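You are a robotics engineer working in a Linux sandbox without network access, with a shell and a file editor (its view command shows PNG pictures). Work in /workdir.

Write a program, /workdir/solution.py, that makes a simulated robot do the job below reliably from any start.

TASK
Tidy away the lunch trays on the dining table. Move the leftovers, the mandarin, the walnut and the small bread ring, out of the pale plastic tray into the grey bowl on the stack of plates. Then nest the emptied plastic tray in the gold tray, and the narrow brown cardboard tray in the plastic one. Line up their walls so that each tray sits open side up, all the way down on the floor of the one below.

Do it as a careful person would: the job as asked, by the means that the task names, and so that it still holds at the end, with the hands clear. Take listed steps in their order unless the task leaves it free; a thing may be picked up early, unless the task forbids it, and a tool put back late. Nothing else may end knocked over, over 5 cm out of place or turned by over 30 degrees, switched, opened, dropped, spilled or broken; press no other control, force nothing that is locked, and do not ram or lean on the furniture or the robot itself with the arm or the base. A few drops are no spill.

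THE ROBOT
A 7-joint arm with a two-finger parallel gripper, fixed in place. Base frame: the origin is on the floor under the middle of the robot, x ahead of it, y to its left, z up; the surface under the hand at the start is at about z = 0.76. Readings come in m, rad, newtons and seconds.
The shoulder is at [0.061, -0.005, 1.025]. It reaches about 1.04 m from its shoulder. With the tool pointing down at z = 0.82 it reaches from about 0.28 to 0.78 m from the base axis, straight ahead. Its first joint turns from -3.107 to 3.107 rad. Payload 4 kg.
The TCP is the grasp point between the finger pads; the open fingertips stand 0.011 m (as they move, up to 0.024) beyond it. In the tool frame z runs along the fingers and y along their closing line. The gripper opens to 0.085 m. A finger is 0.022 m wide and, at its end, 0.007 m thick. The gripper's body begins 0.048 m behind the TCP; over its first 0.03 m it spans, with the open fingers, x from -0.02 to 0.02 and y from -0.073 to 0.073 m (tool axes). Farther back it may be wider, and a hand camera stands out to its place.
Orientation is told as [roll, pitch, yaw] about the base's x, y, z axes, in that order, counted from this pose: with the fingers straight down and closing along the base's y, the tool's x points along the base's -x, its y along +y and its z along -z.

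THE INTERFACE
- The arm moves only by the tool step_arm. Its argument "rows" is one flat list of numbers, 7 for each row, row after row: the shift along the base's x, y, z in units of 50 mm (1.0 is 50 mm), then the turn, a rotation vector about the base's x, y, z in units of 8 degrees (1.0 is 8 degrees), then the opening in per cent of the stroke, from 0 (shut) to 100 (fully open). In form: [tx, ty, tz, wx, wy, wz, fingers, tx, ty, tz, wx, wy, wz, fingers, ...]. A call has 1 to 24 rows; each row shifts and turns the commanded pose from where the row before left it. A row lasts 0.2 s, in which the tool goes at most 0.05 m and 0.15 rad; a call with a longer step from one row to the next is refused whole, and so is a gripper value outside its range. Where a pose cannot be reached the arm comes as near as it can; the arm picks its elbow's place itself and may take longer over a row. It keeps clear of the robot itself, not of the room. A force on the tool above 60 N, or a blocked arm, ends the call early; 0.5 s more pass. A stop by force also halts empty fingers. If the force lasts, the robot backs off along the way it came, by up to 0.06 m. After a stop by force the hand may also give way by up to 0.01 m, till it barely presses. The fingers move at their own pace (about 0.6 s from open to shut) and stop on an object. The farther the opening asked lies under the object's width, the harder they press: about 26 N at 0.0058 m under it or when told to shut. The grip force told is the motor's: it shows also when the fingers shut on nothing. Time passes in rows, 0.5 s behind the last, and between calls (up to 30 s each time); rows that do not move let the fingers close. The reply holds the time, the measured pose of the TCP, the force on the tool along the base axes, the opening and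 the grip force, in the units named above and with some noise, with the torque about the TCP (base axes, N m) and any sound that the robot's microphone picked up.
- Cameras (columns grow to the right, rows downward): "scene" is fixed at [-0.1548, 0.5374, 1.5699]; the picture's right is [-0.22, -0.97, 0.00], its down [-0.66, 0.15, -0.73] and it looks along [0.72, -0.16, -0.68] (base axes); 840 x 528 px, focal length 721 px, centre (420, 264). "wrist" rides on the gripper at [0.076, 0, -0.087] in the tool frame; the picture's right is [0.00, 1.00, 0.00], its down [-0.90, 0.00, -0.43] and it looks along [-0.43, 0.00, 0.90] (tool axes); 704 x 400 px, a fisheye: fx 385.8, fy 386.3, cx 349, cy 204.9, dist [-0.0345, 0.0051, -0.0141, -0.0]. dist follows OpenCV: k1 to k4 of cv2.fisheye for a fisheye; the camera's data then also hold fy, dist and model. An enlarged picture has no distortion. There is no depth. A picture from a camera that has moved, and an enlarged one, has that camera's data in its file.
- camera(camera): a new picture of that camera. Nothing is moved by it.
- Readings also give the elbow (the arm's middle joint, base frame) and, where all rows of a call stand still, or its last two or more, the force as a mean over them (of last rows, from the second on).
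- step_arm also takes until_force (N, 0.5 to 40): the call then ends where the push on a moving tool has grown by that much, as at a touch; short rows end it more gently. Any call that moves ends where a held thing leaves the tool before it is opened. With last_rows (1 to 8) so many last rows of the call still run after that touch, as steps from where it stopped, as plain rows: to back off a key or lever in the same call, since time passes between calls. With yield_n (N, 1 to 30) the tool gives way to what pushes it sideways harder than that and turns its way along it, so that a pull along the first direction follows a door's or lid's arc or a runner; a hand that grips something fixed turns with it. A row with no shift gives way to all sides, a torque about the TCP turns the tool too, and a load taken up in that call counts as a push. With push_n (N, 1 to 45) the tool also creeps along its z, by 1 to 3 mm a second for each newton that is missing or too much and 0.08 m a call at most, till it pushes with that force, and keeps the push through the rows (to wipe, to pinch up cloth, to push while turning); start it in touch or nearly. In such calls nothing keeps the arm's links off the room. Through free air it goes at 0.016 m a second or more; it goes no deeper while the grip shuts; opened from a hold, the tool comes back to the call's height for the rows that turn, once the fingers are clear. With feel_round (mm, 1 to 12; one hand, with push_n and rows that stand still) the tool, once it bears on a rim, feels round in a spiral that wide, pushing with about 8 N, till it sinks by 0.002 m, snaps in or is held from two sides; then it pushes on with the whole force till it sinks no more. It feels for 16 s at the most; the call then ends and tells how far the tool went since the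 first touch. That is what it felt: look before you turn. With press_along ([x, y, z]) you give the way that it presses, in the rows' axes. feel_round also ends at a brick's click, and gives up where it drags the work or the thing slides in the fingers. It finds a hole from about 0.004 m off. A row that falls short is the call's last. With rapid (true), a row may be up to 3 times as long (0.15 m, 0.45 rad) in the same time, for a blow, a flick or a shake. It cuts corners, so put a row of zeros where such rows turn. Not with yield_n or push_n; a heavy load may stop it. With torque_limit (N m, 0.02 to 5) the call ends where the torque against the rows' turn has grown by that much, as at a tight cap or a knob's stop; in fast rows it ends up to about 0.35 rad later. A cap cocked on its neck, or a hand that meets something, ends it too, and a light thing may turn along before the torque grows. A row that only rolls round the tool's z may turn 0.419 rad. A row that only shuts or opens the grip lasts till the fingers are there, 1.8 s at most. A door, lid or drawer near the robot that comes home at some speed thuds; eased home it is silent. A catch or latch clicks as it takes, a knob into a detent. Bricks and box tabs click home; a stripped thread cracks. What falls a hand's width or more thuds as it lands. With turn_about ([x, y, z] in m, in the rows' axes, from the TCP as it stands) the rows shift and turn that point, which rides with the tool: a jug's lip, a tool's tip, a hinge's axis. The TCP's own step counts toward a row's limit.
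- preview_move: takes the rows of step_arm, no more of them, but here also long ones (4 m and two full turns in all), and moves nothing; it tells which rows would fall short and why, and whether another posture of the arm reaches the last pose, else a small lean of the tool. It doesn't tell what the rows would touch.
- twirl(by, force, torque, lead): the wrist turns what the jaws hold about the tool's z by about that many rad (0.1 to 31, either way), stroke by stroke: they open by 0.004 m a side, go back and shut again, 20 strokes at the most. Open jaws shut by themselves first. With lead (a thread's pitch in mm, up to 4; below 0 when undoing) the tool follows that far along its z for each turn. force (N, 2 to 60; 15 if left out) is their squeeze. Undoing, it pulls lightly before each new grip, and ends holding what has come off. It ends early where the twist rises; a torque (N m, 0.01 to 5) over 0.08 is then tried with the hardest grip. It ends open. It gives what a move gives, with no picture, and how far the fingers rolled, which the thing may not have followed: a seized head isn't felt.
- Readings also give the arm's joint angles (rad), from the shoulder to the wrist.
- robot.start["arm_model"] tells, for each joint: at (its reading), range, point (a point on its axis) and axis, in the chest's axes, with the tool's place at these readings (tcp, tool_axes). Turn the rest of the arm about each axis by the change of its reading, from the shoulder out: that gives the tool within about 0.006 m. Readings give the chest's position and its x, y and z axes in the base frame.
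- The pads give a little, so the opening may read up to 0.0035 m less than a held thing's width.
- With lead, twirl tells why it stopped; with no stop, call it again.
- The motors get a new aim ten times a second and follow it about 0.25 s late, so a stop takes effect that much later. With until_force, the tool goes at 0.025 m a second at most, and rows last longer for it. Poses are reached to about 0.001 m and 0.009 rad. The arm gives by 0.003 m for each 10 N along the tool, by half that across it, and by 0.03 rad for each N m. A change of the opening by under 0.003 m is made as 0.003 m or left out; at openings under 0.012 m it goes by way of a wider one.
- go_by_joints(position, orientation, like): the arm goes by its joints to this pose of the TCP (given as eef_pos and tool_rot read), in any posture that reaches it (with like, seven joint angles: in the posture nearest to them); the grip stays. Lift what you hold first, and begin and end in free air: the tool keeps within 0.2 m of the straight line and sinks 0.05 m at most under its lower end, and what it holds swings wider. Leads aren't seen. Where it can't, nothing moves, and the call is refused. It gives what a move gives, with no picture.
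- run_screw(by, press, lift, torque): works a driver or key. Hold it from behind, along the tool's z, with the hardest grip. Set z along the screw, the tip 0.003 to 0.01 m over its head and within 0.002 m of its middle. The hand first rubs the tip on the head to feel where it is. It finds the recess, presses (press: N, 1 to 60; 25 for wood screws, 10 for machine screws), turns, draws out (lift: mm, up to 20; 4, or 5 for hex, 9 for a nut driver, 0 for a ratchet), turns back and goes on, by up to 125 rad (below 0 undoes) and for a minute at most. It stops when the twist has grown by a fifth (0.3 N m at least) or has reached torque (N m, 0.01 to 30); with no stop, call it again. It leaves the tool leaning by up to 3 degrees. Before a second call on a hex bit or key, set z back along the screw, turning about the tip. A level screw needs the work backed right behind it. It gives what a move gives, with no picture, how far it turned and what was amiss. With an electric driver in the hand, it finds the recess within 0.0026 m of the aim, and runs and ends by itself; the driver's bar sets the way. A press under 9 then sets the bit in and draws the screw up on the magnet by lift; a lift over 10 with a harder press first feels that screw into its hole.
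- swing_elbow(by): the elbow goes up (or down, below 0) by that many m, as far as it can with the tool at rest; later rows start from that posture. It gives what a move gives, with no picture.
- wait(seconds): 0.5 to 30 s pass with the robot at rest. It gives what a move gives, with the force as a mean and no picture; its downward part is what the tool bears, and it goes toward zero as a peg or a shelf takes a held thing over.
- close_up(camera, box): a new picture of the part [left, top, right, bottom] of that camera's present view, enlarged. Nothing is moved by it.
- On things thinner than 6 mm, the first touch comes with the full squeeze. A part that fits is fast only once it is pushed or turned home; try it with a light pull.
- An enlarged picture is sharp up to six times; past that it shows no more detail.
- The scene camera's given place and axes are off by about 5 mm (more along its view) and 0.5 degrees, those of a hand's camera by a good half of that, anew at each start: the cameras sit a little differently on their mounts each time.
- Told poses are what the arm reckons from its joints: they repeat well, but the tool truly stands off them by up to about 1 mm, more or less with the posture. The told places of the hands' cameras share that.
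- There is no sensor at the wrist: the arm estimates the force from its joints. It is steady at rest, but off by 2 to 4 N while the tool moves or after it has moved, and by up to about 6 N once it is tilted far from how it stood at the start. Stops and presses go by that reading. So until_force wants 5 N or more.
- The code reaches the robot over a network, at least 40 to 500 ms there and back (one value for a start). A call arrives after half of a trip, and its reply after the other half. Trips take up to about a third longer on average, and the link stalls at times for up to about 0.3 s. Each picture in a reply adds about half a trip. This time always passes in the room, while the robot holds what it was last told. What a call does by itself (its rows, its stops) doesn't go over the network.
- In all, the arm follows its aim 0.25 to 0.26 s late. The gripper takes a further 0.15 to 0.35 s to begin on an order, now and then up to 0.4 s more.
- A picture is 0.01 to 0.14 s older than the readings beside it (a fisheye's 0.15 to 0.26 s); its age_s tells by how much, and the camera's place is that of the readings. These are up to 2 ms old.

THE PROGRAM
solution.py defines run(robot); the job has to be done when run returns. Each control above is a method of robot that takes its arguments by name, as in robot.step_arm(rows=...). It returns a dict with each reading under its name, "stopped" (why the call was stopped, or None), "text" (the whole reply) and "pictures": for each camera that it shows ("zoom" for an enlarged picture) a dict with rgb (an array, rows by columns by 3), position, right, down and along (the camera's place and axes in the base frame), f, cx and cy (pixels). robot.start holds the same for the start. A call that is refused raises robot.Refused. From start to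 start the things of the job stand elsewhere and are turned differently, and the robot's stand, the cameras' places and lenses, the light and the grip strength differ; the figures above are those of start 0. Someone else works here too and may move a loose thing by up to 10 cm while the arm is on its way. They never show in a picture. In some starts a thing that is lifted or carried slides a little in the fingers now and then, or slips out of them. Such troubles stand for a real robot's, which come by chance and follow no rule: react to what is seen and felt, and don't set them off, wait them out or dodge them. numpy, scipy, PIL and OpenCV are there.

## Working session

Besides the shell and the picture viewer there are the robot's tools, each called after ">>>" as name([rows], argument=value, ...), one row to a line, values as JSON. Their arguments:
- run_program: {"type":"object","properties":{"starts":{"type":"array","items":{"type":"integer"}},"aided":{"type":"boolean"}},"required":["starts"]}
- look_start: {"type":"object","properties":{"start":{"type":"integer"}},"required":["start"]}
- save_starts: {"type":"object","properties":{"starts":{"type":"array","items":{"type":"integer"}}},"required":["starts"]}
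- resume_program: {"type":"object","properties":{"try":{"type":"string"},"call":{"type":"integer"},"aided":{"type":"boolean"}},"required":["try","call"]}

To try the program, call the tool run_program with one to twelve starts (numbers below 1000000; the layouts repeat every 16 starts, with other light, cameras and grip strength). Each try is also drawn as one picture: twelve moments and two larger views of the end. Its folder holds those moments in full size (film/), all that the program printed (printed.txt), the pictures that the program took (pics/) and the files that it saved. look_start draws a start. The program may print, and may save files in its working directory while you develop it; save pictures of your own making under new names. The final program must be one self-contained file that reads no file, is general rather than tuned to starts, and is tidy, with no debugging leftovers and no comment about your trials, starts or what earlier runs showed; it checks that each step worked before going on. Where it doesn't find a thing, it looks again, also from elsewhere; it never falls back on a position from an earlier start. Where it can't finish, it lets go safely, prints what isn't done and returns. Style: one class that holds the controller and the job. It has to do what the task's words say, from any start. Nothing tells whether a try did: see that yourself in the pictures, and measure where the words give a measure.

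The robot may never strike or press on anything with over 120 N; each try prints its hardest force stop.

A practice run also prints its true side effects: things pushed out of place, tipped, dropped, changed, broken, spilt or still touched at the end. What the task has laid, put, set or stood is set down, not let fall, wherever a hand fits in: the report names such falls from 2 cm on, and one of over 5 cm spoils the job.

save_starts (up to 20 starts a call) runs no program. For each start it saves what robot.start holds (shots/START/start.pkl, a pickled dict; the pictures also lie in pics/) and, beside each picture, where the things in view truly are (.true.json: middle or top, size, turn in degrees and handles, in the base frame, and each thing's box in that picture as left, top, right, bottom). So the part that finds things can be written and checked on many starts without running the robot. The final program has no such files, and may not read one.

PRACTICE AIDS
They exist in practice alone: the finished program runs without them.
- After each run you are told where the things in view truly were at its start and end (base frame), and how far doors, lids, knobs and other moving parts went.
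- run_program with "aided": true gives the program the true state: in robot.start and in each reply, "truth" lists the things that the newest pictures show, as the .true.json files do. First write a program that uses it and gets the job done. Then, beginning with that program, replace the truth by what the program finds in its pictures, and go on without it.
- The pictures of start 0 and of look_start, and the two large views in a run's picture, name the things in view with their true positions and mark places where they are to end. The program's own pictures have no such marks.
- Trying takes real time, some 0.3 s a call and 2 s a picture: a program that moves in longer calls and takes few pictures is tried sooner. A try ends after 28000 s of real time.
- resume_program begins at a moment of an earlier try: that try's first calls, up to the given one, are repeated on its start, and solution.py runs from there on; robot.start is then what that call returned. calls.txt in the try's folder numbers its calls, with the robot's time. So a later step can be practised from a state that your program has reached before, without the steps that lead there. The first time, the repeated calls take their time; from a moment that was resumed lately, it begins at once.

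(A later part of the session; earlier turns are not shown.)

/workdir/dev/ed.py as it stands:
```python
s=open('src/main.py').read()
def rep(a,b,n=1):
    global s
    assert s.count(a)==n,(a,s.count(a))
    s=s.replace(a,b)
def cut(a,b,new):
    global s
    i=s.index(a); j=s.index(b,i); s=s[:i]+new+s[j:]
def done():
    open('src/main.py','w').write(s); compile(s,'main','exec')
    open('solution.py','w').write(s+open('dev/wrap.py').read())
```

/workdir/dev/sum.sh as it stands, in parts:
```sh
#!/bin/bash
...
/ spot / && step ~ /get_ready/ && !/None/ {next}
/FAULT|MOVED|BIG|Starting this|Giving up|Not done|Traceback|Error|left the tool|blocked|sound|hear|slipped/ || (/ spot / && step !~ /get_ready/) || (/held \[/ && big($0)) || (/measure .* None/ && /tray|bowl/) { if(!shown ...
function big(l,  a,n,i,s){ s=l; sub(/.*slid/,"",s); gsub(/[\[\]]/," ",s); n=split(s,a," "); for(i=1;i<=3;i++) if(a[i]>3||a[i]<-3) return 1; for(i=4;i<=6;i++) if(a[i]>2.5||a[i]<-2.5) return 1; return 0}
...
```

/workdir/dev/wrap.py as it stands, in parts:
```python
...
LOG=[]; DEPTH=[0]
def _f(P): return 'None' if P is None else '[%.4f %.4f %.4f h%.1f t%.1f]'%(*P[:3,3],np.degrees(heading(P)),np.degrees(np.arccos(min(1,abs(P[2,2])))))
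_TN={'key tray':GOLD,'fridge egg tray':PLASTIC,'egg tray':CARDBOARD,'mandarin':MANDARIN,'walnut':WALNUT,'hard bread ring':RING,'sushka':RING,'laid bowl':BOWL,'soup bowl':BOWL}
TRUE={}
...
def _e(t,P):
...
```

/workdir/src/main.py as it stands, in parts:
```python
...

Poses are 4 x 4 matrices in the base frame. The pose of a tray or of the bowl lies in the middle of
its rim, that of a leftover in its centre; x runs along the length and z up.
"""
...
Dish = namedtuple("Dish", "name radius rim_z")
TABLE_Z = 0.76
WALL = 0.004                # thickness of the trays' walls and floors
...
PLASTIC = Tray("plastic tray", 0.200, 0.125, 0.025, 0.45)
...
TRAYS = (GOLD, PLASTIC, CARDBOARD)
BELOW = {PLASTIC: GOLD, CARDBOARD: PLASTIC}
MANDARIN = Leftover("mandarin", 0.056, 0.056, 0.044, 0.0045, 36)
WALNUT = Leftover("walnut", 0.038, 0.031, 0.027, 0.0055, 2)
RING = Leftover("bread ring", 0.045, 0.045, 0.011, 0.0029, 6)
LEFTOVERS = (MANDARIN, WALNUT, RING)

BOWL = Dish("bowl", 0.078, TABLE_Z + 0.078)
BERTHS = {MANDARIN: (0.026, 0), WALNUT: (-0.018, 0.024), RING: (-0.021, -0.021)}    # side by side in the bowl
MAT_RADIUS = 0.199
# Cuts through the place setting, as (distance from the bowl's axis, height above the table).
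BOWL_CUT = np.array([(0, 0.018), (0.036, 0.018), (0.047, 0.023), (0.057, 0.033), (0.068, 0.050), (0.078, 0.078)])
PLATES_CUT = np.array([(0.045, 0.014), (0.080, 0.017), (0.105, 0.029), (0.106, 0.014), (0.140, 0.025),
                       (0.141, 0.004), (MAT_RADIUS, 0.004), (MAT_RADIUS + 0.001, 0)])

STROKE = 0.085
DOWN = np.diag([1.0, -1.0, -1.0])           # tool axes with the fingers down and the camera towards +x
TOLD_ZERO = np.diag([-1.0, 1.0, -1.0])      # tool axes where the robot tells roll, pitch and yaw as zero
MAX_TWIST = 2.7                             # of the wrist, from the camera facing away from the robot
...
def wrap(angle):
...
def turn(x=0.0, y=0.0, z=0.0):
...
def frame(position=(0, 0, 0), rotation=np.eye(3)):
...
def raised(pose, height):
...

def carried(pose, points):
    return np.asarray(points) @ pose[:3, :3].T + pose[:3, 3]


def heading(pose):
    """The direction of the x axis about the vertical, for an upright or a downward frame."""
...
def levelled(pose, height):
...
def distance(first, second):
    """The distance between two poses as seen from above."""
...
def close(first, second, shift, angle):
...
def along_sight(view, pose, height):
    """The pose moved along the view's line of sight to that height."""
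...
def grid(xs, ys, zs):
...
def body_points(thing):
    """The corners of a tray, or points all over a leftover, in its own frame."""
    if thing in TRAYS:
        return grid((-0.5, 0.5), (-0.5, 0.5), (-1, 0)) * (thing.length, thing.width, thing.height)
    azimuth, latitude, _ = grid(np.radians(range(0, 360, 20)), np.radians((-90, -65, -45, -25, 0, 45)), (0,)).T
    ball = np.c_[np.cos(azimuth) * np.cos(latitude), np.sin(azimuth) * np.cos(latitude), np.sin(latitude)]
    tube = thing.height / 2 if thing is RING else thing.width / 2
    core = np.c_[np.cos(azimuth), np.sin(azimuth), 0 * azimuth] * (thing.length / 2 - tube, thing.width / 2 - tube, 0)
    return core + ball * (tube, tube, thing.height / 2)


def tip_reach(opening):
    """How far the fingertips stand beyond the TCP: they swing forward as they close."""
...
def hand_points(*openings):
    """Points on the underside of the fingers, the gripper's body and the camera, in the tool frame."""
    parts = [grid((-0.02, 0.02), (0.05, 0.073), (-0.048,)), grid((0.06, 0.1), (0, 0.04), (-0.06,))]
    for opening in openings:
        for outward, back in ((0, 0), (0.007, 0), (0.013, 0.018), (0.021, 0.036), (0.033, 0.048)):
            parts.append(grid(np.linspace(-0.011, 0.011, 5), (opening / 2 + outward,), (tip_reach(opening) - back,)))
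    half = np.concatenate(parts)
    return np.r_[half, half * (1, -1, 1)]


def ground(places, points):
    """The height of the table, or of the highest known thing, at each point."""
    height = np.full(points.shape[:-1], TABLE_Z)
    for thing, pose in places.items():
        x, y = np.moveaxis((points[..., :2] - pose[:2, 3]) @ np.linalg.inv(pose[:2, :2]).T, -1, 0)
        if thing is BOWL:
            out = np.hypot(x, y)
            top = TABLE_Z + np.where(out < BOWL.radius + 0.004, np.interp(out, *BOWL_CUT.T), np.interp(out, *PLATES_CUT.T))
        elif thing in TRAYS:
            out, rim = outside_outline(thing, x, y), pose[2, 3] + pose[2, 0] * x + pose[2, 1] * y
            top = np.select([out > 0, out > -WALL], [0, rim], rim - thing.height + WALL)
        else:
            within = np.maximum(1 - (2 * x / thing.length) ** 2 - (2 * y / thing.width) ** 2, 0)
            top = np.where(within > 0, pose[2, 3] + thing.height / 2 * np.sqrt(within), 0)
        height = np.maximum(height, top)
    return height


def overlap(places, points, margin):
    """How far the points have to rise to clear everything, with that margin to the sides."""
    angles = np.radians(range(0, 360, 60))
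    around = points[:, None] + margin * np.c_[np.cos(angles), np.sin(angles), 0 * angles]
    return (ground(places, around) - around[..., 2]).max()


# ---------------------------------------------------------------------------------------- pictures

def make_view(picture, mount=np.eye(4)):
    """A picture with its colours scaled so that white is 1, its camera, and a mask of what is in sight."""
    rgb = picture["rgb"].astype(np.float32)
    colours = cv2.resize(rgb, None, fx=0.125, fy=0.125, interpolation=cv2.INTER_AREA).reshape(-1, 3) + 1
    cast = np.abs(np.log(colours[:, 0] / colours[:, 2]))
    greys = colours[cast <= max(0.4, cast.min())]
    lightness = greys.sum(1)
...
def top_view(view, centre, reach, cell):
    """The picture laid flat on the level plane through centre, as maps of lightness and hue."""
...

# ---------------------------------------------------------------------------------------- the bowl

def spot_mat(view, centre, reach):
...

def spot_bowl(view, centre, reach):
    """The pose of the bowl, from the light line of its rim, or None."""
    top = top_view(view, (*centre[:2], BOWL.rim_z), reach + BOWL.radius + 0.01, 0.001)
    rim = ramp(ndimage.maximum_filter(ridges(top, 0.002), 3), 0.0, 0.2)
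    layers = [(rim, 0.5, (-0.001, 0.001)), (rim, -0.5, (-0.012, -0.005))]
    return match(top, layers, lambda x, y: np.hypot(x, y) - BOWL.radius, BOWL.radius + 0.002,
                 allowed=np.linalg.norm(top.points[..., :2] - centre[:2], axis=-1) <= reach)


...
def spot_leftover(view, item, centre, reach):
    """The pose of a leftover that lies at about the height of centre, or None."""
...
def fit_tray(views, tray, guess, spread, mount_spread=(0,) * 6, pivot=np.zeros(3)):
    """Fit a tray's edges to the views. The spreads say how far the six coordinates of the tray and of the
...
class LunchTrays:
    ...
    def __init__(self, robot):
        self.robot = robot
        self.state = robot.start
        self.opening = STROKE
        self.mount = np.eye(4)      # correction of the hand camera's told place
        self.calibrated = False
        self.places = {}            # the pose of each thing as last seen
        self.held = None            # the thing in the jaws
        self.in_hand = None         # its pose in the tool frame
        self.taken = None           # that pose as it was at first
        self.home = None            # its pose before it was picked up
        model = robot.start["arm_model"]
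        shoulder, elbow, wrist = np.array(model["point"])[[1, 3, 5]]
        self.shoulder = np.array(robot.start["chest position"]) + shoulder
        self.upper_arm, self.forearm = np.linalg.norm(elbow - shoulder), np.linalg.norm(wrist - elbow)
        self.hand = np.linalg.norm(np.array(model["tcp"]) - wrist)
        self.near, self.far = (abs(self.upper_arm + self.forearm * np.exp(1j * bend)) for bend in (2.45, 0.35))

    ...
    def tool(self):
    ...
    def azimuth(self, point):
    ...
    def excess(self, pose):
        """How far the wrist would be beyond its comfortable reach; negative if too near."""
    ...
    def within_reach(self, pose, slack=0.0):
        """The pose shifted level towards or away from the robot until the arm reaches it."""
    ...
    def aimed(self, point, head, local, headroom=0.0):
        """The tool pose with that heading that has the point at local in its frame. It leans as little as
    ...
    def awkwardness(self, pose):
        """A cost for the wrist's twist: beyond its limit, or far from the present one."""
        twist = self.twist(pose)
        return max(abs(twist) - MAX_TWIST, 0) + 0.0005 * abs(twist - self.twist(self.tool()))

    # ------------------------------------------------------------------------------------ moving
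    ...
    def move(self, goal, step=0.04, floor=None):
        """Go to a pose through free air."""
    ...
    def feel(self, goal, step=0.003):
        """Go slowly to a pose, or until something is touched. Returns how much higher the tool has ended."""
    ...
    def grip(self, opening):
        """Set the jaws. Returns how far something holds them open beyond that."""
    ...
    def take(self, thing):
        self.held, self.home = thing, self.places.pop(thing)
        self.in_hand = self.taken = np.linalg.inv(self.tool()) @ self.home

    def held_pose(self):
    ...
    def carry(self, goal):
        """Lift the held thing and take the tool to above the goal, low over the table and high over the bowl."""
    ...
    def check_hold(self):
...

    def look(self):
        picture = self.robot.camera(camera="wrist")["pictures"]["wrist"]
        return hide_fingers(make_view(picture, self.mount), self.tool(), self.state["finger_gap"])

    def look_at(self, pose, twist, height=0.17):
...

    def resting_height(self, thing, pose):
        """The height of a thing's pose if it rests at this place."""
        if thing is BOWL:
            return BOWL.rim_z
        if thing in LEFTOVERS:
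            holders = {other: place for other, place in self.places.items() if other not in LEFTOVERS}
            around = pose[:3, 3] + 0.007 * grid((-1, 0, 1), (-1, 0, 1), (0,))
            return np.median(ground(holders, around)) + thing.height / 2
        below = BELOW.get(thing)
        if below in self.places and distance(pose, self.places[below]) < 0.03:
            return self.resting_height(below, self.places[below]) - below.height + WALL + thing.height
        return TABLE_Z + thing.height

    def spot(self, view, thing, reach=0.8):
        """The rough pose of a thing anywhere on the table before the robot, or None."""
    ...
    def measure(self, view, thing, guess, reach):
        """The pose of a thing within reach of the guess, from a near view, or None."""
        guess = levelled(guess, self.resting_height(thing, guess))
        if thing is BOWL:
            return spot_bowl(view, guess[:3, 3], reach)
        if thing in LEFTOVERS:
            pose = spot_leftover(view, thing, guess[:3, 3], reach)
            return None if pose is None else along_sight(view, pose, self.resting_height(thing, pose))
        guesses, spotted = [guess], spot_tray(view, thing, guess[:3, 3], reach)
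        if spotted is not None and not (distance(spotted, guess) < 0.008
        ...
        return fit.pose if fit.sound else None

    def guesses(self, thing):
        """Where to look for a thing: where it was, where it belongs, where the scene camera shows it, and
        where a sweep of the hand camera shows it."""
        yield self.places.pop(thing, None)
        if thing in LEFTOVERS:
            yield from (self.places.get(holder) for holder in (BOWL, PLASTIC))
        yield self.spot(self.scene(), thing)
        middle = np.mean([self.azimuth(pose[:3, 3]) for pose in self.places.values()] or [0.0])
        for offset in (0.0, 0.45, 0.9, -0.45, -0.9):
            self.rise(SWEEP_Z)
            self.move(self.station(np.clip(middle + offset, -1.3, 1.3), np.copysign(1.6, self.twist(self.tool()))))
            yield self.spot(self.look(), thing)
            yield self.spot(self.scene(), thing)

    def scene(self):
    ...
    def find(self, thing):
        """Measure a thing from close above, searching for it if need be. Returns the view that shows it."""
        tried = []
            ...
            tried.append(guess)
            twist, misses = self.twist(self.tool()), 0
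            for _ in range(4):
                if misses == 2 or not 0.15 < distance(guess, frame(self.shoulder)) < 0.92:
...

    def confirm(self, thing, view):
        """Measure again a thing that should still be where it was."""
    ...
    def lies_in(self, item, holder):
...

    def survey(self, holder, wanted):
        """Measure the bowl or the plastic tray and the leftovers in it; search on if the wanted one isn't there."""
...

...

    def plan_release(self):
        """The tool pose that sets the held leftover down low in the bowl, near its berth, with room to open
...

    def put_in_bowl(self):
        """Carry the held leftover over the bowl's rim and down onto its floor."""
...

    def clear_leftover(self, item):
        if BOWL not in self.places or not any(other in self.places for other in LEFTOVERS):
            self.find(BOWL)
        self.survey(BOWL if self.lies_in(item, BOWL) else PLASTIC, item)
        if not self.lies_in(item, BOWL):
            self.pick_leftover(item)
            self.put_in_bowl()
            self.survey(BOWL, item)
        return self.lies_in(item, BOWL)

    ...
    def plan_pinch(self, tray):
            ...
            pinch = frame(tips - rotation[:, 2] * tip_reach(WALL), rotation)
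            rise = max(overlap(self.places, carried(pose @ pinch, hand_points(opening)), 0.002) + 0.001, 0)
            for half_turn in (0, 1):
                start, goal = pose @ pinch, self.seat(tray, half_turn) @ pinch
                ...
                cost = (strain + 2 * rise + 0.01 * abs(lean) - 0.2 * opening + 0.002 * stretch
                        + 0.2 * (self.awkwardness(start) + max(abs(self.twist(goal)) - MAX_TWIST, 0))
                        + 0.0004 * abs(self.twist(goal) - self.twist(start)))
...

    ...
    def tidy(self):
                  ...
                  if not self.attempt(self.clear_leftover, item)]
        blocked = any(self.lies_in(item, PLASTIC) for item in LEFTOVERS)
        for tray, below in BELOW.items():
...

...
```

```bash
cd /workdir && cp src/main.py src/main_v2.py && python3 - <<'E'
exec(open('dev/ed.py').read())
rep('''Poses are 4 x 4 matrices in the base frame. The pose of a tray or of the bowl lies in the middle of
its rim, that of a leftover in its centre; x runs along the length and z up.''',
'''Poses are 4 x 4 matrices in the base frame. The pose of a tray or a dish lies in the middle of its rim,
that of a leftover in its centre; x runs along the length and z up.''')
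cut('BOWL = Dish(','STROKE =','''BOWL = Dish("bowl", 0.078, TABLE_Z + 0.078)
PLATES = Dish("stack of plates", 0.1035, TABLE_Z + 0.028)       # the rim is that of the top plate
MAT_RADIUS = 0.199
# The upper surfaces of the dishes, as (distance from the axis, height above the table).
CUTS = {BOWL: np.array([(0, 0.018), (0.036, 0.018), (0.047, 0.023), (0.057, 0.033), (0.068, 0.050), (0.078, 0.078),
                        (0.082, 0.078), (0.0821, 0)]),
        PLATES: np.array([(0.083, 0.012), (0.102, 0.029), (0.105, 0.029), (0.1051, 0.008), (0.115, 0.008),
                          (0.138, 0.025), (0.141, 0.025), (0.1411, 0.004), (MAT_RADIUS, 0.004), (0.2, 0)])}
BERTHS = {MANDARIN: (0.026, 0), WALNUT: (-0.018, 0.024), RING: (-0.021, -0.021)}    # side by side in the bowl

''')
rep('''def carried(pose, points):''','''def backed(tool, length):
    """A tool pose drawn back along its fingers."""
    return tool @ frame((0, 0, -length))


def carried(pose, points):''')
rep('''grid((-0.02, 0.02), (0.05, 0.073), (-0.048,))''','''grid((-0.02, 0.02), (0, 0.025, 0.05, 0.073), (-0.048,))''')
cut('''        if thing is BOWL:
            out = np.hypot(x, y)''','''        elif thing in TRAYS:
            out, rim''','''        if thing in CUTS:
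            top = TABLE_Z + np.interp(np.hypot(x, y), *CUTS[thing].T)
''')
rep('''    return (ground(places, around) - around[..., 2]).max()

''','''    return (ground(places, around) - around[..., 2]).max()


def intrusion(bowl, points):
    """How far the points have to move out from the bowl's axis to clear its overhanging wall."""
    radii, heights = CUTS[BOWL][1:6].T
    wall = np.interp(points[:, 2] - TABLE_Z, heights, radii) + 0.008
    low = points[:, 2] < BOWL.rim_z + 0.015
    return (wall - np.linalg.norm(points[:, :2] - bowl[:2, 3], axis=1)).max(initial=0, where=low)

''')
rep('''---- the bowl\n''','''---- the dishes\n''')
rep('''def spot_bowl(view, centre, reach):
    """The pose of the bowl, from the light line of its rim, or None."""
    top = top_view(view, (*centre[:2], BOWL.rim_z), reach + BOWL.radius + 0.01, 0.001)''',
'''def spot_dish(view, dish, centre, reach):
    """The pose of a dish, from the light line of its rim, or None."""
    top = top_view(view, (*centre[:2], dish.rim_z), reach + dish.radius + 0.01, 0.001)''')
rep('''np.hypot(x, y) - BOWL.radius, BOWL.radius + 0.002,''','''np.hypot(x, y) - dish.radius, dish.radius + 0.002,''')
rep('''        self.home = None            # its pose before it was picked up
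''','''        self.home = None            # where it may be put back
        self.failed = []            # tool poses at which the fingers got no hold
''')
rep('''        """A cost for the wrist's twist: beyond its limit, or far from the present one."""
        twist = self.twist(pose)
        return max(abs(twist) - MAX_TWIST, 0) + 0.0005 * abs(twist - self.twist(self.tool()))
''','''        """A cost for the wrist's twist, beyond its limit or far from the present one, and for having failed before."""
        twist = self.twist(pose)
        return (max(abs(twist) - MAX_TWIST, 0) + 0.0005 * abs(twist - self.twist(self.tool()))
                + 0.02 * sum(close(pose, other, 0.004, 0.12) for other in self.failed))
''')
# finding
cut('''    def resting_height(self''','''        below = BELOW.get(thing)''','''    def on_plates(self, pose):
        return BOWL in self.places and 0.06 < distance(pose, self.places[BOWL]) < 0.17

    def outward(self, pose):
        """The direction from the bowl to a pose."""
        x, y = pose[:2, 3] - self.places[BOWL][:2, 3]
        return np.arctan2(y, x)

    def outer_twist(self, pose):
        """The twist that has the camera look under the bowl's rim at this pose."""
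        return wrap(self.outward(pose) - self.azimuth(pose[:3, 3]))

    def resting_height(self, thing, pose):
        """The height of a thing's pose if it rests at this place."""
        if thing is BOWL:
            return BOWL.rim_z
        if thing in LEFTOVERS:
            above = (*LEFTOVERS, BOWL) if self.on_plates(pose) else LEFTOVERS
            around = pose[:3, 3] + 0.007 * grid((-1, 0, 1), (-1, 0, 1), (0,))
            return np.median(ground(self.all_but(*above), around)) + thing.height / 2
''')
rep('''    def look(self):
''','''    def all_but(self, *things):
        return {thing: pose for thing, pose in self.places.items() if thing not in things}

    def look(self):
''')
rep('''            return spot_bowl(view, guess[:3, 3], reach)''','''            return spot_dish(view, BOWL, guess[:3, 3], reach)''')
cut('''    def guesses(self''','''        middle = np.mean''','''    def guesses(self, thing):
        """Where to look for a thing: where it was, where it belongs, where the scene camera shows it, on the
        plates all round the bowl, and where a sweep of the hand camera shows it."""
        yield self.places.pop(thing, None)
        if thing in LEFTOVERS:
            yield from (self.places.get(holder) for holder in (BOWL, PLASTIC))
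        yield self.spot(self.scene(), thing)
        if thing in LEFTOVERS and BOWL in self.places:
            bowl = self.places[BOWL][:3, 3]
            for twist in (-2.3, -0.8, 0.8, 2.3):
                yield frame(bowl + turn(z=self.azimuth(bowl) + twist) @ (0.1, 0, 0))
''')
rep('''            twist, misses = self.twist(self.tool()), 0
''','''            hidden = thing in LEFTOVERS and self.on_plates(guess)
            twist, misses = (self.outer_twist(guess), 1) if hidden else (self.twist(self.tool()), 0)
''')
rep('''        if thing in TRAYS:
            fit = fit_tray([view], thing, known, (0.005, 0.005, 0.001, 0, 0, 0.03))
            pose = fit.pose if fit.sound else None
        else:
            pose = self.measure(view, thing, known, 0.012)
''','''        if thing in TRAYS:
            fit = fit_tray([view], thing, known, (0.005, 0.005, 0.001, 0, 0, 0.03))
            pose = fit.pose if fit.sound else None
        else:
            pose = (spot_dish if thing is BOWL else spot_leftover)(view, thing, known[:3, 3], 0.012)
''')
cut('''    def survey(self''','''    def plan_release(self''','''    def survey(self, holder):
        """Measure the bowl with its plates, or the plastic tray. Returns the leftovers seen in it."""
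        view = self.find(holder)
        place = self.places[holder]
        if holder is BOWL:
            plates = spot_dish(view, PLATES, place[:3, 3], 0.04)
            self.places[PLATES] = levelled(place, PLATES.rim_z) if plates is None else plates
        seen = {item: self.measure(view, item, place, 0.06 if holder is BOWL else 0.11) for item in LEFTOVERS}
        self.places.update({item: pose for item, pose in seen.items() if pose is not None})
        return [item for item, pose in seen.items() if pose is not None]

    def triangulate(self, item):
        """Fix the height of a leftover that is wedged among the plates, from two views."""
        known = self.places[item]
        twist = np.clip(self.outer_twist(known), -1.7, 1.7)
        views = [self.look_at(known, twist + offset) for offset in (-0.7, 0.7)]
        poses = [spot_leftover(view, item, known[:3, 3], 0.025) for view in views]
        if all(pose is not None for pose in poses):
            pairs = [[along_sight(view, pose, height) for view, pose in zip(views, poses)]
                     for height in known[2, 3] + np.arange(-0.015, 0.025, 0.0005)]
            self.places[item] = min(pairs, key=lambda pair: distance(*pair))[0]

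    def plan_grasp(self, item, head):
        """The tool pose and the opening with which the fingers get lowest around a leftover, closing across
        that heading or nearly so. On the plates the hand may lean, with its camera away from the bowl."""
        place, others = self.places[item], self.all_but(item, BOWL)
        depth = tip_reach(item.width) - min(0.009, item.height / 2 - 0.002)
        angles, leans = np.radians(range(0, 360, 10)), (0,)
        square = self.aimed(place[:3, 3], head, (0, 0, depth), 0.055)
        if self.on_plates(place):
            angles = [angle for angle in angles if np.cos(heading(square) - angle - self.outward(place)) > 0.6]
            leans = np.arange(-3, 5) * 0.15
        options = []
        for angle, lean, shift, room in product(angles, leans, (0, -0.003, 0.003, -0.006, 0.006), (0.014, 0.008)):
            width = np.hypot(item.width * np.cos(angle), item.length * np.sin(angle))
            pose = frame(place[:3, 3], square[:3, :3] @ turn(z=angle) @ turn(y=-lean)) @ frame((shift, 0, -depth))
            points = hand_points(width, width + room)
            rises = [max(overlap(others, carried(pose, points), margin) + 0.002, 0) for margin in (0.001, 0.0025, 0.004)]
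            pose, askew = raised(pose, rises[0]), abs(wrap(angle * item.symmetry)) / item.symmetry
            cost = (3 * rises[0] + rises[1] + 0.5 * rises[2] + 5 * intrusion(self.places[BOWL], carried(pose, points))
                    + abs(pose[2, 1]) * width + 0.03 * askew + 0.4 * abs(shift) + 0.005 * abs(lean) - 0.4 * room
                    + abs(self.excess(pose)) + self.awkwardness(pose) - 0.001 * abs(self.twist(pose)))
            options.append((cost, pose, width + room))
        return min(options, key=lambda option: option[0])[1:]

    def reach_down(self, pose):
        self.failed.append(pose)
        self.move(backed(pose, 0.025), 0.015)
        if self.feel(pose, 0.004) > 0.003:
            self.move(backed(self.tool(), 0.04), 0.015)
            raise RuntimeError("the fingers met something on their way down")

    def squeeze(self, item, narrowest):
        """Close on a leftover, step by step, until the jaws press it steadily. The jaws make no small moves,
        so for the brittle ring each step starts from wider open."""
        for opening in np.arange(item.width - item.squeeze, narrowest, -0.001 if item is RING else -0.0035):
            if item is RING and self.opening < opening + 0.003:
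                self.grip(opening + 0.005)
            if self.grip(opening) > 0.0018:
                return True
        return False

    def pick_leftover(self, item):
        """The ring is six-sided to the touch, and its width is sure only across the corners: where there is
        room, the hand turns until it feels them."""
        tries, wedged = [(0, 0.7 * item.width)], self.on_plates(self.places[item])
        if wedged:
            self.triangulate(item)
        elif item is RING:
            tries[:0] = [(offset, 0.0415) for offset in np.radians((0, 20, 40, 10, 30, 50))]
        for offset, narrowest in tries:
            head = heading(self.places[PLASTIC if item is RING else item]) + offset
            grasp, self.opening = self.plan_grasp(item, head)
            if self.tool()[2, 3] > grasp[2, 3] + 0.12:
                self.move(self.within_reach(backed(grasp, 0.11)))
            self.move(backed(grasp, 0.055))
            self.confirm(item, self.look())
            grasp, opening = self.plan_grasp(item, head)
            self.opening = opening
            self.reach_down(grasp)
            if self.squeeze(item, narrowest):
                self.take(item)
                return self.draw_out() if wedged else None
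            self.grip(opening)
            self.move(backed(grasp, 0.055), 0.015)
        raise RuntimeError(f"the fingers found no hold on the {item.name}")

    def draw_out(self):
        """Take the held leftover up and out from under the rims of the dishes."""
        way = turn(z=self.outward(self.home)) @ (1, 0, 0)
        self.home = frame(way * (0.19 - distance(self.home, self.places[BOWL]))) @ self.home
        self.move(frame(0.035 * (way + (0, 0, 1))) @ self.tool(), 0.006)

''')
rep('''        self.held, self.home = thing, self.places.pop(thing)
''','''        self.held, self.home, self.failed = thing, self.places.pop(thing), []
''')
cut('''    def clear_leftover(self''','''        return self.lies_in(item, BOWL)''','''    def clear_leftover(self, item):
        if item not in self.survey(BOWL) and item not in self.survey(PLASTIC):
            self.find(item)
        if not self.lies_in(item, BOWL):
            self.pick_leftover(item)
            self.put_in_bowl()
            if item not in self.survey(BOWL):
                self.find(item)
''')
rep('''            rise = max(overlap(self.places, carried(pose @ pinch, hand_points(opening)), 0.002) + 0.001, 0)
''','''            closing = carried(pose @ pinch, hand_points(*np.linspace(WALL, opening, 3)))
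            rise = max(overlap(self.places, carried(pose @ pinch, hand_points(opening)), 0.002) + 0.001,
                       overlap(self.all_but(tray), closing, 0.002) + 0.001, 0)
''')
rep('''                        + 0.2 * (self.awkwardness(start) + max(abs(self.twist(goal)) - MAX_TWIST, 0))''',
'''                        + 0.2 * (self.awkwardness(raised(start, rise)) + max(abs(self.twist(goal)) - MAX_TWIST, 0))''')
rep('''        blocked = any(self.lies_in(item, PLASTIC) for item in LEFTOVERS)''','''        blocked = any(self.lies_in(item, tray) for item, tray in product(LEFTOVERS, TRAYS))''')
done()
E
grep -n "BOWL_CUT\|PLATES_CUT\|spot_bowl" src/main.py; python3 -m pyflakes src/main.py 2>/dev/null; awk 'length>120{print FILENAME":"FNR": "length}' src/main.py
```

```text
src/main.py:642: 124
src/main.py:906: 121
src/main.py:1020: 121
src/main.py:1139: 126
```

```bash
cd /workdir && cat > dev/fault2.py <<'E'

# ======== drops onto the plates (dev only)
ATTEMPTS=9
class Dev(Dev):
    def __init__(s,robot):
        super().__init__(robot); s.rng=np.random.default_rng(int(robot.start['pictures']['scene']['rgb'].sum())%100000); s.todo={t:FAULTS for t in VICTIMS}
    def put_in_bowl(s):
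        if s.todo.get(s.held,0)>0:
            s.todo[s.held]-=1; r=s.rng.uniform(0.085,0.135); b=s.outward(s.places[PLASTIC])+s.rng.uniform(-0.35,0.35)
            p=s.places[BOWL][:3,3]+turn(z=b)@(r,0,0)
            s.carry(s.aimed(p,s.azimuth(p)+s.rng.uniform(-2,2),s.in_hand[:3,3],0.03))
            print('   FAULT drop',s.held.name,'r %.3f'%r,_f(s.held_pose()))
            g=100*s.opening/STROKE; wide=min(100,100*(s.state['finger_gap']+0.014)/STROKE)
            s.robot.step_arm(rows=[0,0,0,0,0,0,wide]); s.state=s.robot.step_arm(rows=[0,0,0,0,0,0,g]); s.check_hold()
        return super().put_in_bowl()
    def triangulate(s,item):
        a=s.places[item]; super().triangulate(item); T=TRUE[item]
        print('   TRI',item.name,'true rb %.3f rp %.3f z %.3f'%(distance(T,s.places[BOWL]),distance(T,s.places[PLATES]),T[2,3]-TABLE_Z),'tilt',[o.get('tilt') for o in LOG[-1][2]['truth'] if _TN.get(o['name']) is item],_e(item,a),'->',_e(item,s.places[item]))
    def plan_grasp(s,item,head):
        t=_time.process_time(); P,o=super().plan_grasp(item,head)
        if s.on_plates(s.places[item]):
            L=np.linalg.inv(P)@s.places[item][:,3]
            print('   PLAN',_f(P),'open %.1f'%(o*1e3),'centre x %.1f deep %.1f'%(L[0]*1e3,(tip_reach(item.width)-L[2])*1e3),'off %.0f'%np.degrees(wrap(heading(P)-s.outward(s.places[item]))),'intr %.1f'%(1e3*intrusion(s.places[BOWL],carried(P,hand_points(o)))),'%.1fs'%(_time.process_time()-t))
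        return P,o
    def nest(s,tray): return True
E
sed -i 's#/FAULT|MOVED#/FAULT|TRI|PLAN|MOVED#' dev/sum.sh
(cat src/main.py dev/wrap.py; echo "FAULTS=3; VICTIMS=LEFTOVERS"; cat dev/fault2.py) > solution.py; python3 -c "compile(open('solution.py').read(),'s','exec')"
```

```text
(no output)
```

>>> run_program(starts=[38,41,0], aided=true)

```text
start 38: the program ran to its end; ended at 918 s after 556 calls; force stops 0; side effects: none; picture: runs/021_start38/film.png
truly, at the start (base frame, m): mandarin middle [0.621, -0.099, 0.785], turned 180.0 degrees; laid bowl top [0.618, 0.191, 0.778], turned -180.0 degrees; walnut middle [0.576, -0.219, 0.777], turned 180.0 degrees; hard bread ring middle [0.6, -0.16, 0.769], turned -180.0 degrees; fridge egg tray middle [0.6, -0.16, 0.772], turned -180.0 degrees; key tray top [0.432, -0.41, 0.764], turned -114.0 degrees; egg tray middle [0.307, -0.084, 0.771], turned 74.0 degrees; fridge egg tray top [0.6, -0.16, 0.764], turned -180.0 degrees
truly, at the end (base frame, m): mandarin middle [0.644, 0.208, 0.8], turned 125.0 degrees; laid bowl top [0.619, 0.197, 0.778], turned -180.0 degrees; walnut middle [0.594, 0.211, 0.791], turned -19.0 degrees; hard bread ring middle [0.621, 0.075, 0.788], turned 56.0 degrees; fridge egg tray middle [0.6, -0.16, 0.773], turned -180.0 degrees; key tray top [0.432, -0.41, 0.764], turned -114.0 degrees; egg tray middle [0.307, -0.084, 0.771], turned 74.0 degrees; fridge egg tray top [0.6, -0.16, 0.764], turned -180.0 degrees; soup bowl middle [0.619, 0.197, 0.805], turned -180.0 degrees; dinner plate middle [0.624, 0.18, 0.775], turned 180.0 degrees; side plate middle [0.623, 0.188, 0.778], turned -180.0 degrees; round place mat middle [0.622, 0.184, 0.762],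 turned 180.0 degrees; pleated napkin middle [0.808, -0.108, 0.829], turned 143.0 degrees; pleated napkin middle [0.795, -0.154, 0.829], turned -172.0 degrees; pleated napkin middle [0.894, -0.096, 0.829], turned 53.0 degrees; napkin stand middle [0.857, -0.145, 0.857], turned -172.0 degrees

start 41: the program ran to its end; ended at 569 s after 333 calls; force stops 0; side effects: none; picture: runs/021_start41/film.png
truly, at the start (base frame, m): mandarin middle [0.509, 0.44, 0.785], turned -135.0 degrees; laid bowl top [0.302, 0.643, 0.778], turned -135.0 degrees; walnut middle [0.562, 0.323, 0.777], turned -135.0 degrees; hard bread ring middle [0.537, 0.382, 0.769], turned -135.0 degrees; fridge egg tray middle [0.537, 0.382, 0.772], turned -135.0 degrees; key tray top [0.689, 0.182, 0.764], turned -39.0 degrees; egg tray middle [0.39, 0.225, 0.771], turned -123.0 degrees; fridge egg tray top [0.537, 0.382, 0.764], turned -135.0 degrees
truly, at the end (base frame, m): mandarin middle [0.312, 0.657, 0.799], turned -14.0 degrees; laid bowl top [0.299, 0.646, 0.778], turned -137.0 degrees; walnut middle [0.271, 0.633, 0.791], turned -109.0 degrees; hard bread ring middle [0.359, 0.566, 0.789], turned 52.0 degrees; fridge egg tray middle [0.537, 0.382, 0.773], turned -135.0 degrees; key tray top [0.689, 0.182, 0.764], turned -39.0 degrees; egg tray middle [0.39, 0.225, 0.771], turned -123.0 degrees; fridge egg tray top [0.537, 0.382, 0.764], turned -135.0 degrees; key tray middle [0.689, 0.182, 0.77], turned -39.0 degrees

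start 0: the program ran to its end; ended at 1022 s after 658 calls; force stops 0; side effects: sushka broken; picture: runs/021_start0/film.png
truly, at the start (base frame, m): mandarin middle [0.58, 0.44, 0.785], turned -135.0 degrees; laid bowl top [0.373, 0.643, 0.778], turned -135.0 degrees; walnut middle [0.633, 0.323, 0.777], turned -135.0 degrees; hard bread ring middle [0.608, 0.382, 0.769], turned -135.0 degrees; fridge egg tray middle [0.608, 0.382, 0.772], turned -135.0 degrees; key tray top [0.747, 0.187, 0.764], turned -55.0 degrees; egg tray middle [0.378, 0.219, 0.771], turned -111.0 degrees; fridge egg tray top [0.608, 0.382, 0.764], turned -135.0 degrees; key tray middle [0.747, 0.187, 0.77], turned -55.0 degrees
truly, at the end (base frame, m): mandarin middle [0.373, 0.675, 0.801], turned 158.0 degrees; laid bowl top [0.361, 0.65, 0.778], turned -137.0 degrees; walnut middle [0.332, 0.639, 0.791], turned -62.0 degrees; hard bread ring middle [-115.092, -129.423, -60.005], turned 68.0 degrees; fridge egg tray middle [0.61, 0.38, 0.773], turned -135.0 degrees; key tray top [0.747, 0.187, 0.764], turned -55.0 degrees; egg tray middle [0.378, 0.219, 0.771], turned -111.0 degrees; fridge egg tray top [0.61, 0.38, 0.764], turned -135.0 degrees; soup bowl middle [0.361, 0.65, 0.805], turned -137.0 degrees; side plate middle [0.382, 0.639, 0.778], turned -135.0 degrees; dinner plate middle [0.385, 0.639, 0.775], turned -135.0 degrees; round place mat middle [0.381, 0.64, 0.762], turned -135.0 degrees; pleated napkin middle [0.718, 0.566, 0.829], turned -172.0 degrees; pleated napkin middle [0.741, 0.524, 0.829], turned -127.0 degrees; pleated napkin middle [0.771, 0.635, 0.829], turned 98.0 degrees; napkin stand middle [0.779, 0.574, 0.857], turned -127.0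 degrees
```

```bash
cd /workdir; dev/sum.sh runs/021_start38 runs/021_start41 | awk '!/PLAN/ || !(n++%2)' | cut -c1-170
```

```text
== runs/021_start38
STEP clear_leftover mandarin t=23.7
   FAULT drop mandarin r 0.114 [0.5781 0.0839 0.8759 h1.8 t0.5]
Starting this step again: the mandarin slipped out of the fingers.
   measure mandarin [0.5609 0.0871 0.7901 h-70.0 t0.0] err(2.9 7.1 -15.9 |0.0) BIG
   TRI mandarin true rb 0.126 rp 0.120 z 0.046 tilt [32] err(2.9 7.1 -15.9 |0.0) BIG -> err(1.8 0.9 1.6 |0.0)
   PLAN [0.5598 0.0809 0.8185 h-145.0 t0.0] open 70.0 centre x -0.0 deep 9.0 off -27 intr 0.0 1.0s
   FAULT drop mandarin r 0.115 [0.6077 0.0768 0.8760 h-161.7 t0.3]
Starting this step again: the mandarin slipped out of the fingers.
   measure mandarin [0.6212 0.0693 0.7900 h80.0 t0.0] err(1.2 7.3 -16.0 |0.0) BIG
   TRI mandarin true rb 0.130 rp 0.120 z 0.046 tilt [75] err(1.2 7.3 -16.0 |0.0) BIG -> err(-0.0 1.3 0.0 |0.0)
   PLAN [0.6200 0.0633 0.8169 h-130.0 t0.0] open 70.0 centre x 0.0 deep 9.0 off -40 intr 0.0 1.0s
   FAULT drop mandarin r 0.114 [0.6222 0.0778 0.8763 h-42.5 t0.1]
Starting this step again: the mandarin slipped out of the fingers.
   TRI mandarin true rb 0.132 rp 0.124 z 0.043 tilt [163] err(-0.4 6.3 -10.3 |0.0) -> err(0.5 1.8 0.7 |0.0)
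   PLAN [0.5785 0.0678 0.8146 h-140.0 t0.0] open 70.0 centre x 0.0 deep 9.0 off -32 intr 0.0 1.0s
STEP clear_leftover walnut t=215.4
   FAULT drop walnut r 0.123 [0.6418 0.0705 0.8664 h13.1 t0.3]
Starting this step again: the walnut slipped out of the fingers.
   TRI walnut true rb 0.128 rp 0.117 z 0.023 tilt [98] err(1.1 1.7 -1.2 |11.0) -> err(1.5 0.3 0.8 |26.0)
   PLAN [0.6454 0.0671 0.8028 h-80.0 t25.8] open 52.0 centre x -7.5 deep 5.9 off -2 intr 0.0 1.0s
   FAULT drop walnut r 0.123 [0.6055 0.0682 0.8674 h-0.3 t26.3]
Starting this step again: the walnut slipped out of the fingers.
   TRI walnut true rb 0.131 rp 0.123 z 0.031 tilt [152] err(2.5 4.1 -7.4 |2.0) -> err(2.5 -0.1 3.1 |2.0)
   PLAN [0.6043 0.0648 0.8080 h-115.0 t17.2] open 48.1 centre x -0.0 deep 9.0 off -18 intr 0.0 0.9s
   FAULT drop walnut r 0.126 [0.6080 0.0653 0.8677 h63.8 t16.7]
Starting this step again: the walnut slipped out of the fingers.
   TRI walnut true rb 0.129 rp 0.122 z 0.030 tilt [127] err(2.3 2.3 -5.6 |6.0) -> err(2.2 0.5 -2.1 |11.0)
   PLAN [0.6112 0.0583 0.8042 h-90.0 t34.4] open 45.9 centre x 6.5 deep 8.3 off 3 intr 0.0 0.8s
STEP clear_leftover bread ring t=364.1
   FAULT drop bread ring r 0.119 [0.6368 0.0747 0.8587 h105.2 t0.4]
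Starting this step again: the bread ring slipped out of the fingers.
   TRI bread ring true rb 0.121 rp 0.111 z 0.029 tilt [34] err(0.1 1.6 -0.0 |0.0) -> err(0.5 0.4 2.0 |0.0)
   PLAN [0.6405 0.0621 0.8061 h-90.2 t34.4] open 59.0 centre x 0.0 deep 3.5 off -11 intr 0.0 1.0s
Starting this step again: the bread ring is not where it was.
   TRI bread ring true rb 0.121 rp 0.111 z 0.029 tilt [34] err(-0.1 1.9 0.5 |0.0) -> err(0.2 0.8 2.0 |0.0)
Starting this step again: the bread ring is not where it was.
   TRI bread ring true rb 0.121 rp 0.111 z 0.029 tilt [34] err(-0.1 1.6 0.1 |0.0) -> err(0.6 0.6 2.1 |0.0)
   PLAN [0.6406 0.0622 0.8063 h-90.0 t34.4] open 59.0 centre x -0.0 deep 3.5 off -11 intr 0.0 1.0s
Starting this step again: the bread ring is not where it was.
   TRI bread ring true rb 0.121 rp 0.110 z 0.029 tilt [34] err(-0.8 3.0 -1.0 |0.0) -> err(0.0 0.4 1.0 |0.0)
Starting this step again: the bread ring is not where it was.
   TRI bread ring true rb 0.121 rp 0.111 z 0.029 tilt [34] err(-0.5 1.4 0.2 |0.0) -> err(0.6 1.7 0.7 |0.0)
   PLAN [0.6429 0.0611 0.8032 h-80.1 t34.4] open 59.0 centre x -3.0 deep 3.5 off -1 intr 0.0 0.9s
Starting this step again: the bread ring is not where it was.
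   TRI bread ring true rb 0.122 rp 0.112 z 0.029 tilt [34] err(0.2 1.5 0.9 |0.0) -> err(0.1 1.4 1.4 |0.0)
Starting this step again: the bread ring is not where it was.
   TRI bread ring true rb 0.121 rp 0.111 z 0.029 tilt [34] err(0.5 1.8 0.1 |0.0) -> err(0.8 0.4 3.1 |0.0)
   PLAN [0.6408 0.0645 0.8086 h-90.0 t25.8] open 59.0 centre x 0.0 deep 3.5 off -11 intr 0.0 0.9s
   FAULT drop bread ring r 0.118 [0.6340 0.0751 0.8597 h100.2 t25.5]
Starting this step again: the bread ring slipped out of the fingers.
   TRI bread ring true rb 0.119 rp 0.111 z 0.028 tilt [52] err(0.5 0.8 1.6 |0.0) -> err(0.5 1.2 0.6 |0.0)
   PLAN [0.6378 0.0665 0.8059 h-80.1 t34.4] open 59.0 centre x 3.3 deep 3.1 off 2 intr 0.0 1.0s
Starting this step again: the bread ring is not where it was.
STEP clear_leftover bread ring t=599.1
   TRI bread ring true rb 0.119 rp 0.109 z 0.028 tilt [52] err(0.6 1.4 -0.1 |0.0) -> err(0.6 0.6 1.4 |0.0)
   PLAN [0.6388 0.0722 0.8090 h-40.0 t34.4] open 59.0 centre x 6.6 deep 2.6 off 42 intr 0.0 1.0s
Starting this step again: the arm did not get where it was sent.
   TRI bread ring true rb 0.120 rp 0.109 z 0.028 tilt [52] err(-0.2 2.6 -0.6 |0.0) -> err(0.6 0.3 1.9 |0.0)
Starting this step again: the bread ring is not where it was.
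   TRI bread ring true rb 0.119 rp 0.108 z 0.028 tilt [52] err(0.0 1.3 -0.4 |0.0) -> err(0.5 0.9 1.1 |0.0)
   PLAN [0.6325 0.0659 0.8083 h-90.1 t25.8] open 59.0 centre x 1.1 deep 1.1 off -7 intr 0.0 1.0s
Starting this step again: the fingers found no hold on the bread ring.
   TRI bread ring true rb 0.121 rp 0.110 z 0.027 tilt [51] err(1.1 0.7 2.3 |0.0) -> err(1.0 0.4 2.3 |0.0)
   PLAN [0.6319 0.0675 0.8062 h-90.1 t34.4] open 59.0 centre x 3.0 deep 3.5 off -7 intr 0.0 1.0s
Starting this step again: the bread ring is not where it was.
   TRI bread ring true rb 0.119 rp 0.109 z 0.027 tilt [51] err(0.6 1.5 1.2 |0.0) -> err(0.7 0.2 1.2 |0.0)
Starting this step again: the bread ring is not where it was.
   TRI bread ring true rb 0.120 rp 0.109 z 0.027 tilt [51] err(0.6 1.5 1.3 |0.0) -> err(0.7 1.1 1.3 |0.0)
   PLAN [0.6317 0.0657 0.8059 h-90.0 t34.4] open 59.0 centre x 1.4 deep 1.4 off -6 intr 0.0 0.9s
Starting this step again: the bread ring is not where it was.
   TRI bread ring true rb 0.119 rp 0.109 z 0.027 tilt [51] err(1.0 1.9 0.9 |0.0) -> err(0.8 0.9 1.9 |0.0)
Starting this step again: the bread ring is not where it was.
   TRI bread ring true rb 0.120 rp 0.109 z 0.027 tilt [51] err(0.9 2.8 0.3 |0.0) -> err(1.3 0.2 1.8 |0.0)
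   PLAN [0.6323 0.0648 0.8059 h-90.0 t34.4] open 59.0 centre x 1.1 deep 1.8 off -6 intr 0.0 0.9s
Starting this step again: the fingers found no hold on the bread ring.
   TRI bread ring true rb 0.121 rp 0.111 z 0.026 tilt [47] err(0.7 -0.1 4.3 |0.0) -> err(0.4 0.5 1.8 |0.0)
   PLAN [0.6344 0.0772 0.8071 h-90.0 t17.2] open 59.0 centre x -6.0 deep 3.5 off -7 intr 0.0 1.0s
   FAULT drop bread ring r 0.134 [0.6218 0.0639 0.8582 h-18.4 t16.8]
Starting this step again: the bread ring slipped out of the fingers.
STEP nest cardboard tray t=917.8
Not done: the bread ring is not in the bowl.
== runs/021_start41
STEP clear_leftover mandarin t=18.6
   FAULT drop mandarin r 0.121 [0.3946 0.5646 0.8759 h50.4 t0.1]
Starting this step again: the mandarin slipped out of the fingers.
   measure mandarin [0.4090 0.5757 0.7907 h-75.0 t0.0] err(-6.0 4.7 -15.3 |0.0) BIG
   TRI mandarin true rb 0.134 rp 0.124 z 0.046 tilt [20] err(-6.0 4.7 -15.3 |0.0) BIG -> err(-2.8 0.9 1.2 |0.0)
   PLAN [0.4122 0.5719 0.8180 h-75.0 t0.0] open 70.0 centre x 0.0 deep 9.0 off -43 intr 0.0 1.0s
   FAULT drop mandarin r 0.128 [0.3915 0.5517 0.8767 h49.7 t0.2]
Starting this step again: the mandarin slipped out of the fingers.
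   TRI mandarin true rb 0.132 rp 0.122 z 0.044 tilt [8] err(-3.4 3.5 -12.5 |0.0) -> err(-0.1 -0.6 -1.0 |0.0)
   PLAN [0.3979 0.5514 0.8139 h-85.0 t0.0] open 70.0 centre x 0.0 deep 9.0 off -42 intr 0.0 1.0s
   FAULT drop mandarin r 0.112 [0.3962 0.5835 0.8751 h-144.2 t0.4]
Starting this step again: the mandarin slipped out of the fingers.
   TRI mandarin true rb 0.127 rp 0.116 z 0.043 tilt [40] err(-3.0 2.5 -11.5 |0.0) -> err(-0.2 0.1 0.0 |0.0)
   PLAN [0.4178 0.5921 0.8139 h-60.0 t0.0] open 70.0 centre x 0.0 deep 9.0 off -37 intr 0.0 0.9s
   mv t=161.0 n1 [0.4179 0.5925 0.8132 h-60.1 t0.1] e [ 0.1 -0.2  0.3] tw -2.08 q3 0.07 q7 -2.05 F [1.1, 0.1, 1.2] ask 51.5 gap 53.3/5.8 stopped in row 1: the held thing 
STEP clear_leftover walnut t=185.1
   FAULT drop walnut r 0.120 [0.3850 0.5569 0.8674 h178.8 t0.2]
Starting this step again: the walnut slipped out of the fingers.
   TRI walnut true rb 0.122 rp 0.112 z 0.032 tilt [37] err(-0.2 4.1 -10.5 |-23.0) -> err(1.5 1.3 2.0 |7.0)
   PLAN [0.3944 0.5549 0.8092 h-40.0 t8.6] open 50.4 centre x -6.0 deep 9.0 off 3 intr 0.0 0.9s
   FAULT drop walnut r 0.102 [0.3683 0.5642 0.8677 h167.5 t16.7]
Starting this step again: the walnut slipped out of the fingers.
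   TRI walnut true rb 0.082 rp 0.073 z 0.021 tilt [128] err(-0.2 -4.4 4.5 |-7.0) -> err(-4.1 0.2 1.5 |78.0)
   PLAN [0.3654 0.5921 0.7996 h-40.0 t34.4] open 45.2 centre x 7.0 deep 7.6 off -2 intr 0.0 1.0s
   FAULT drop walnut r 0.127 [0.3500 0.5251 0.8671 h-154.0 t34.5]
Starting this step again: the walnut slipped out of the fingers.
   TRI walnut true rb 0.128 rp 0.117 z 0.029 tilt [141] err(0.7 3.3 -7.4 |49.0) -> err(2.1 -0.0 1.6 |44.0)
   PLAN [0.3510 0.5321 0.8045 h-75.0 t17.2] open 51.8 centre x 0.0 deep 9.0 off -9 intr 0.0 0.9s
STEP clear_leftover bread ring t=346.4
   FAULT drop bread ring r 0.088 [0.3492 0.5733 0.8598 h-116.2 t0.5]
Starting this step again: the bread ring slipped out of the fingers.
   TRI bread ring true rb 0.100 rp 0.087 z 0.029 tilt [147] err(1.8 -6.0 -1.6 |0.0) -> err(1.8 -6.0 -1.6 |0.0)
   PLAN [0.3715 0.5591 0.8026 h-4.9 t25.8] open 53.0 centre x -3.0 deep 3.5 off 49 intr 0.0 1.0s
Starting this step again: the bread ring is not where it was.
   spot bread ring None
   spot bread ring [0.3625 0.5707 0.7735 h20.0 t0.0] err(3.5 4.7 -15.5 |0.0)
   spot bread ring None
   spot bread ring None
   spot bread ring None
   spot bread ring None
   spot bread ring None
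   spot bread ring None
   spot bread ring None
   spot bread ring None
   spot bread ring None
Giving up on this step: the bread ring is nowhere to be seen.
STEP clear_leftover bread ring t=495.0
   spot bread ring None
   spot bread ring None
   spot bread ring None
   spot bread ring [0.3657 0.5690 0.7735 h10.0 t0.0] err(6.7 3.0 -15.5 |0.0) BIG
   spot bread ring None
   spot bread ring None
   spot bread ring None
   spot bread ring None
   spot bread ring None
   spot bread ring None
   spot bread ring None
Giving up on this step: the bread ring is nowhere to be seen.
STEP nest cardboard tray t=569.3
Not done: the bread ring is not in the bowl.
```

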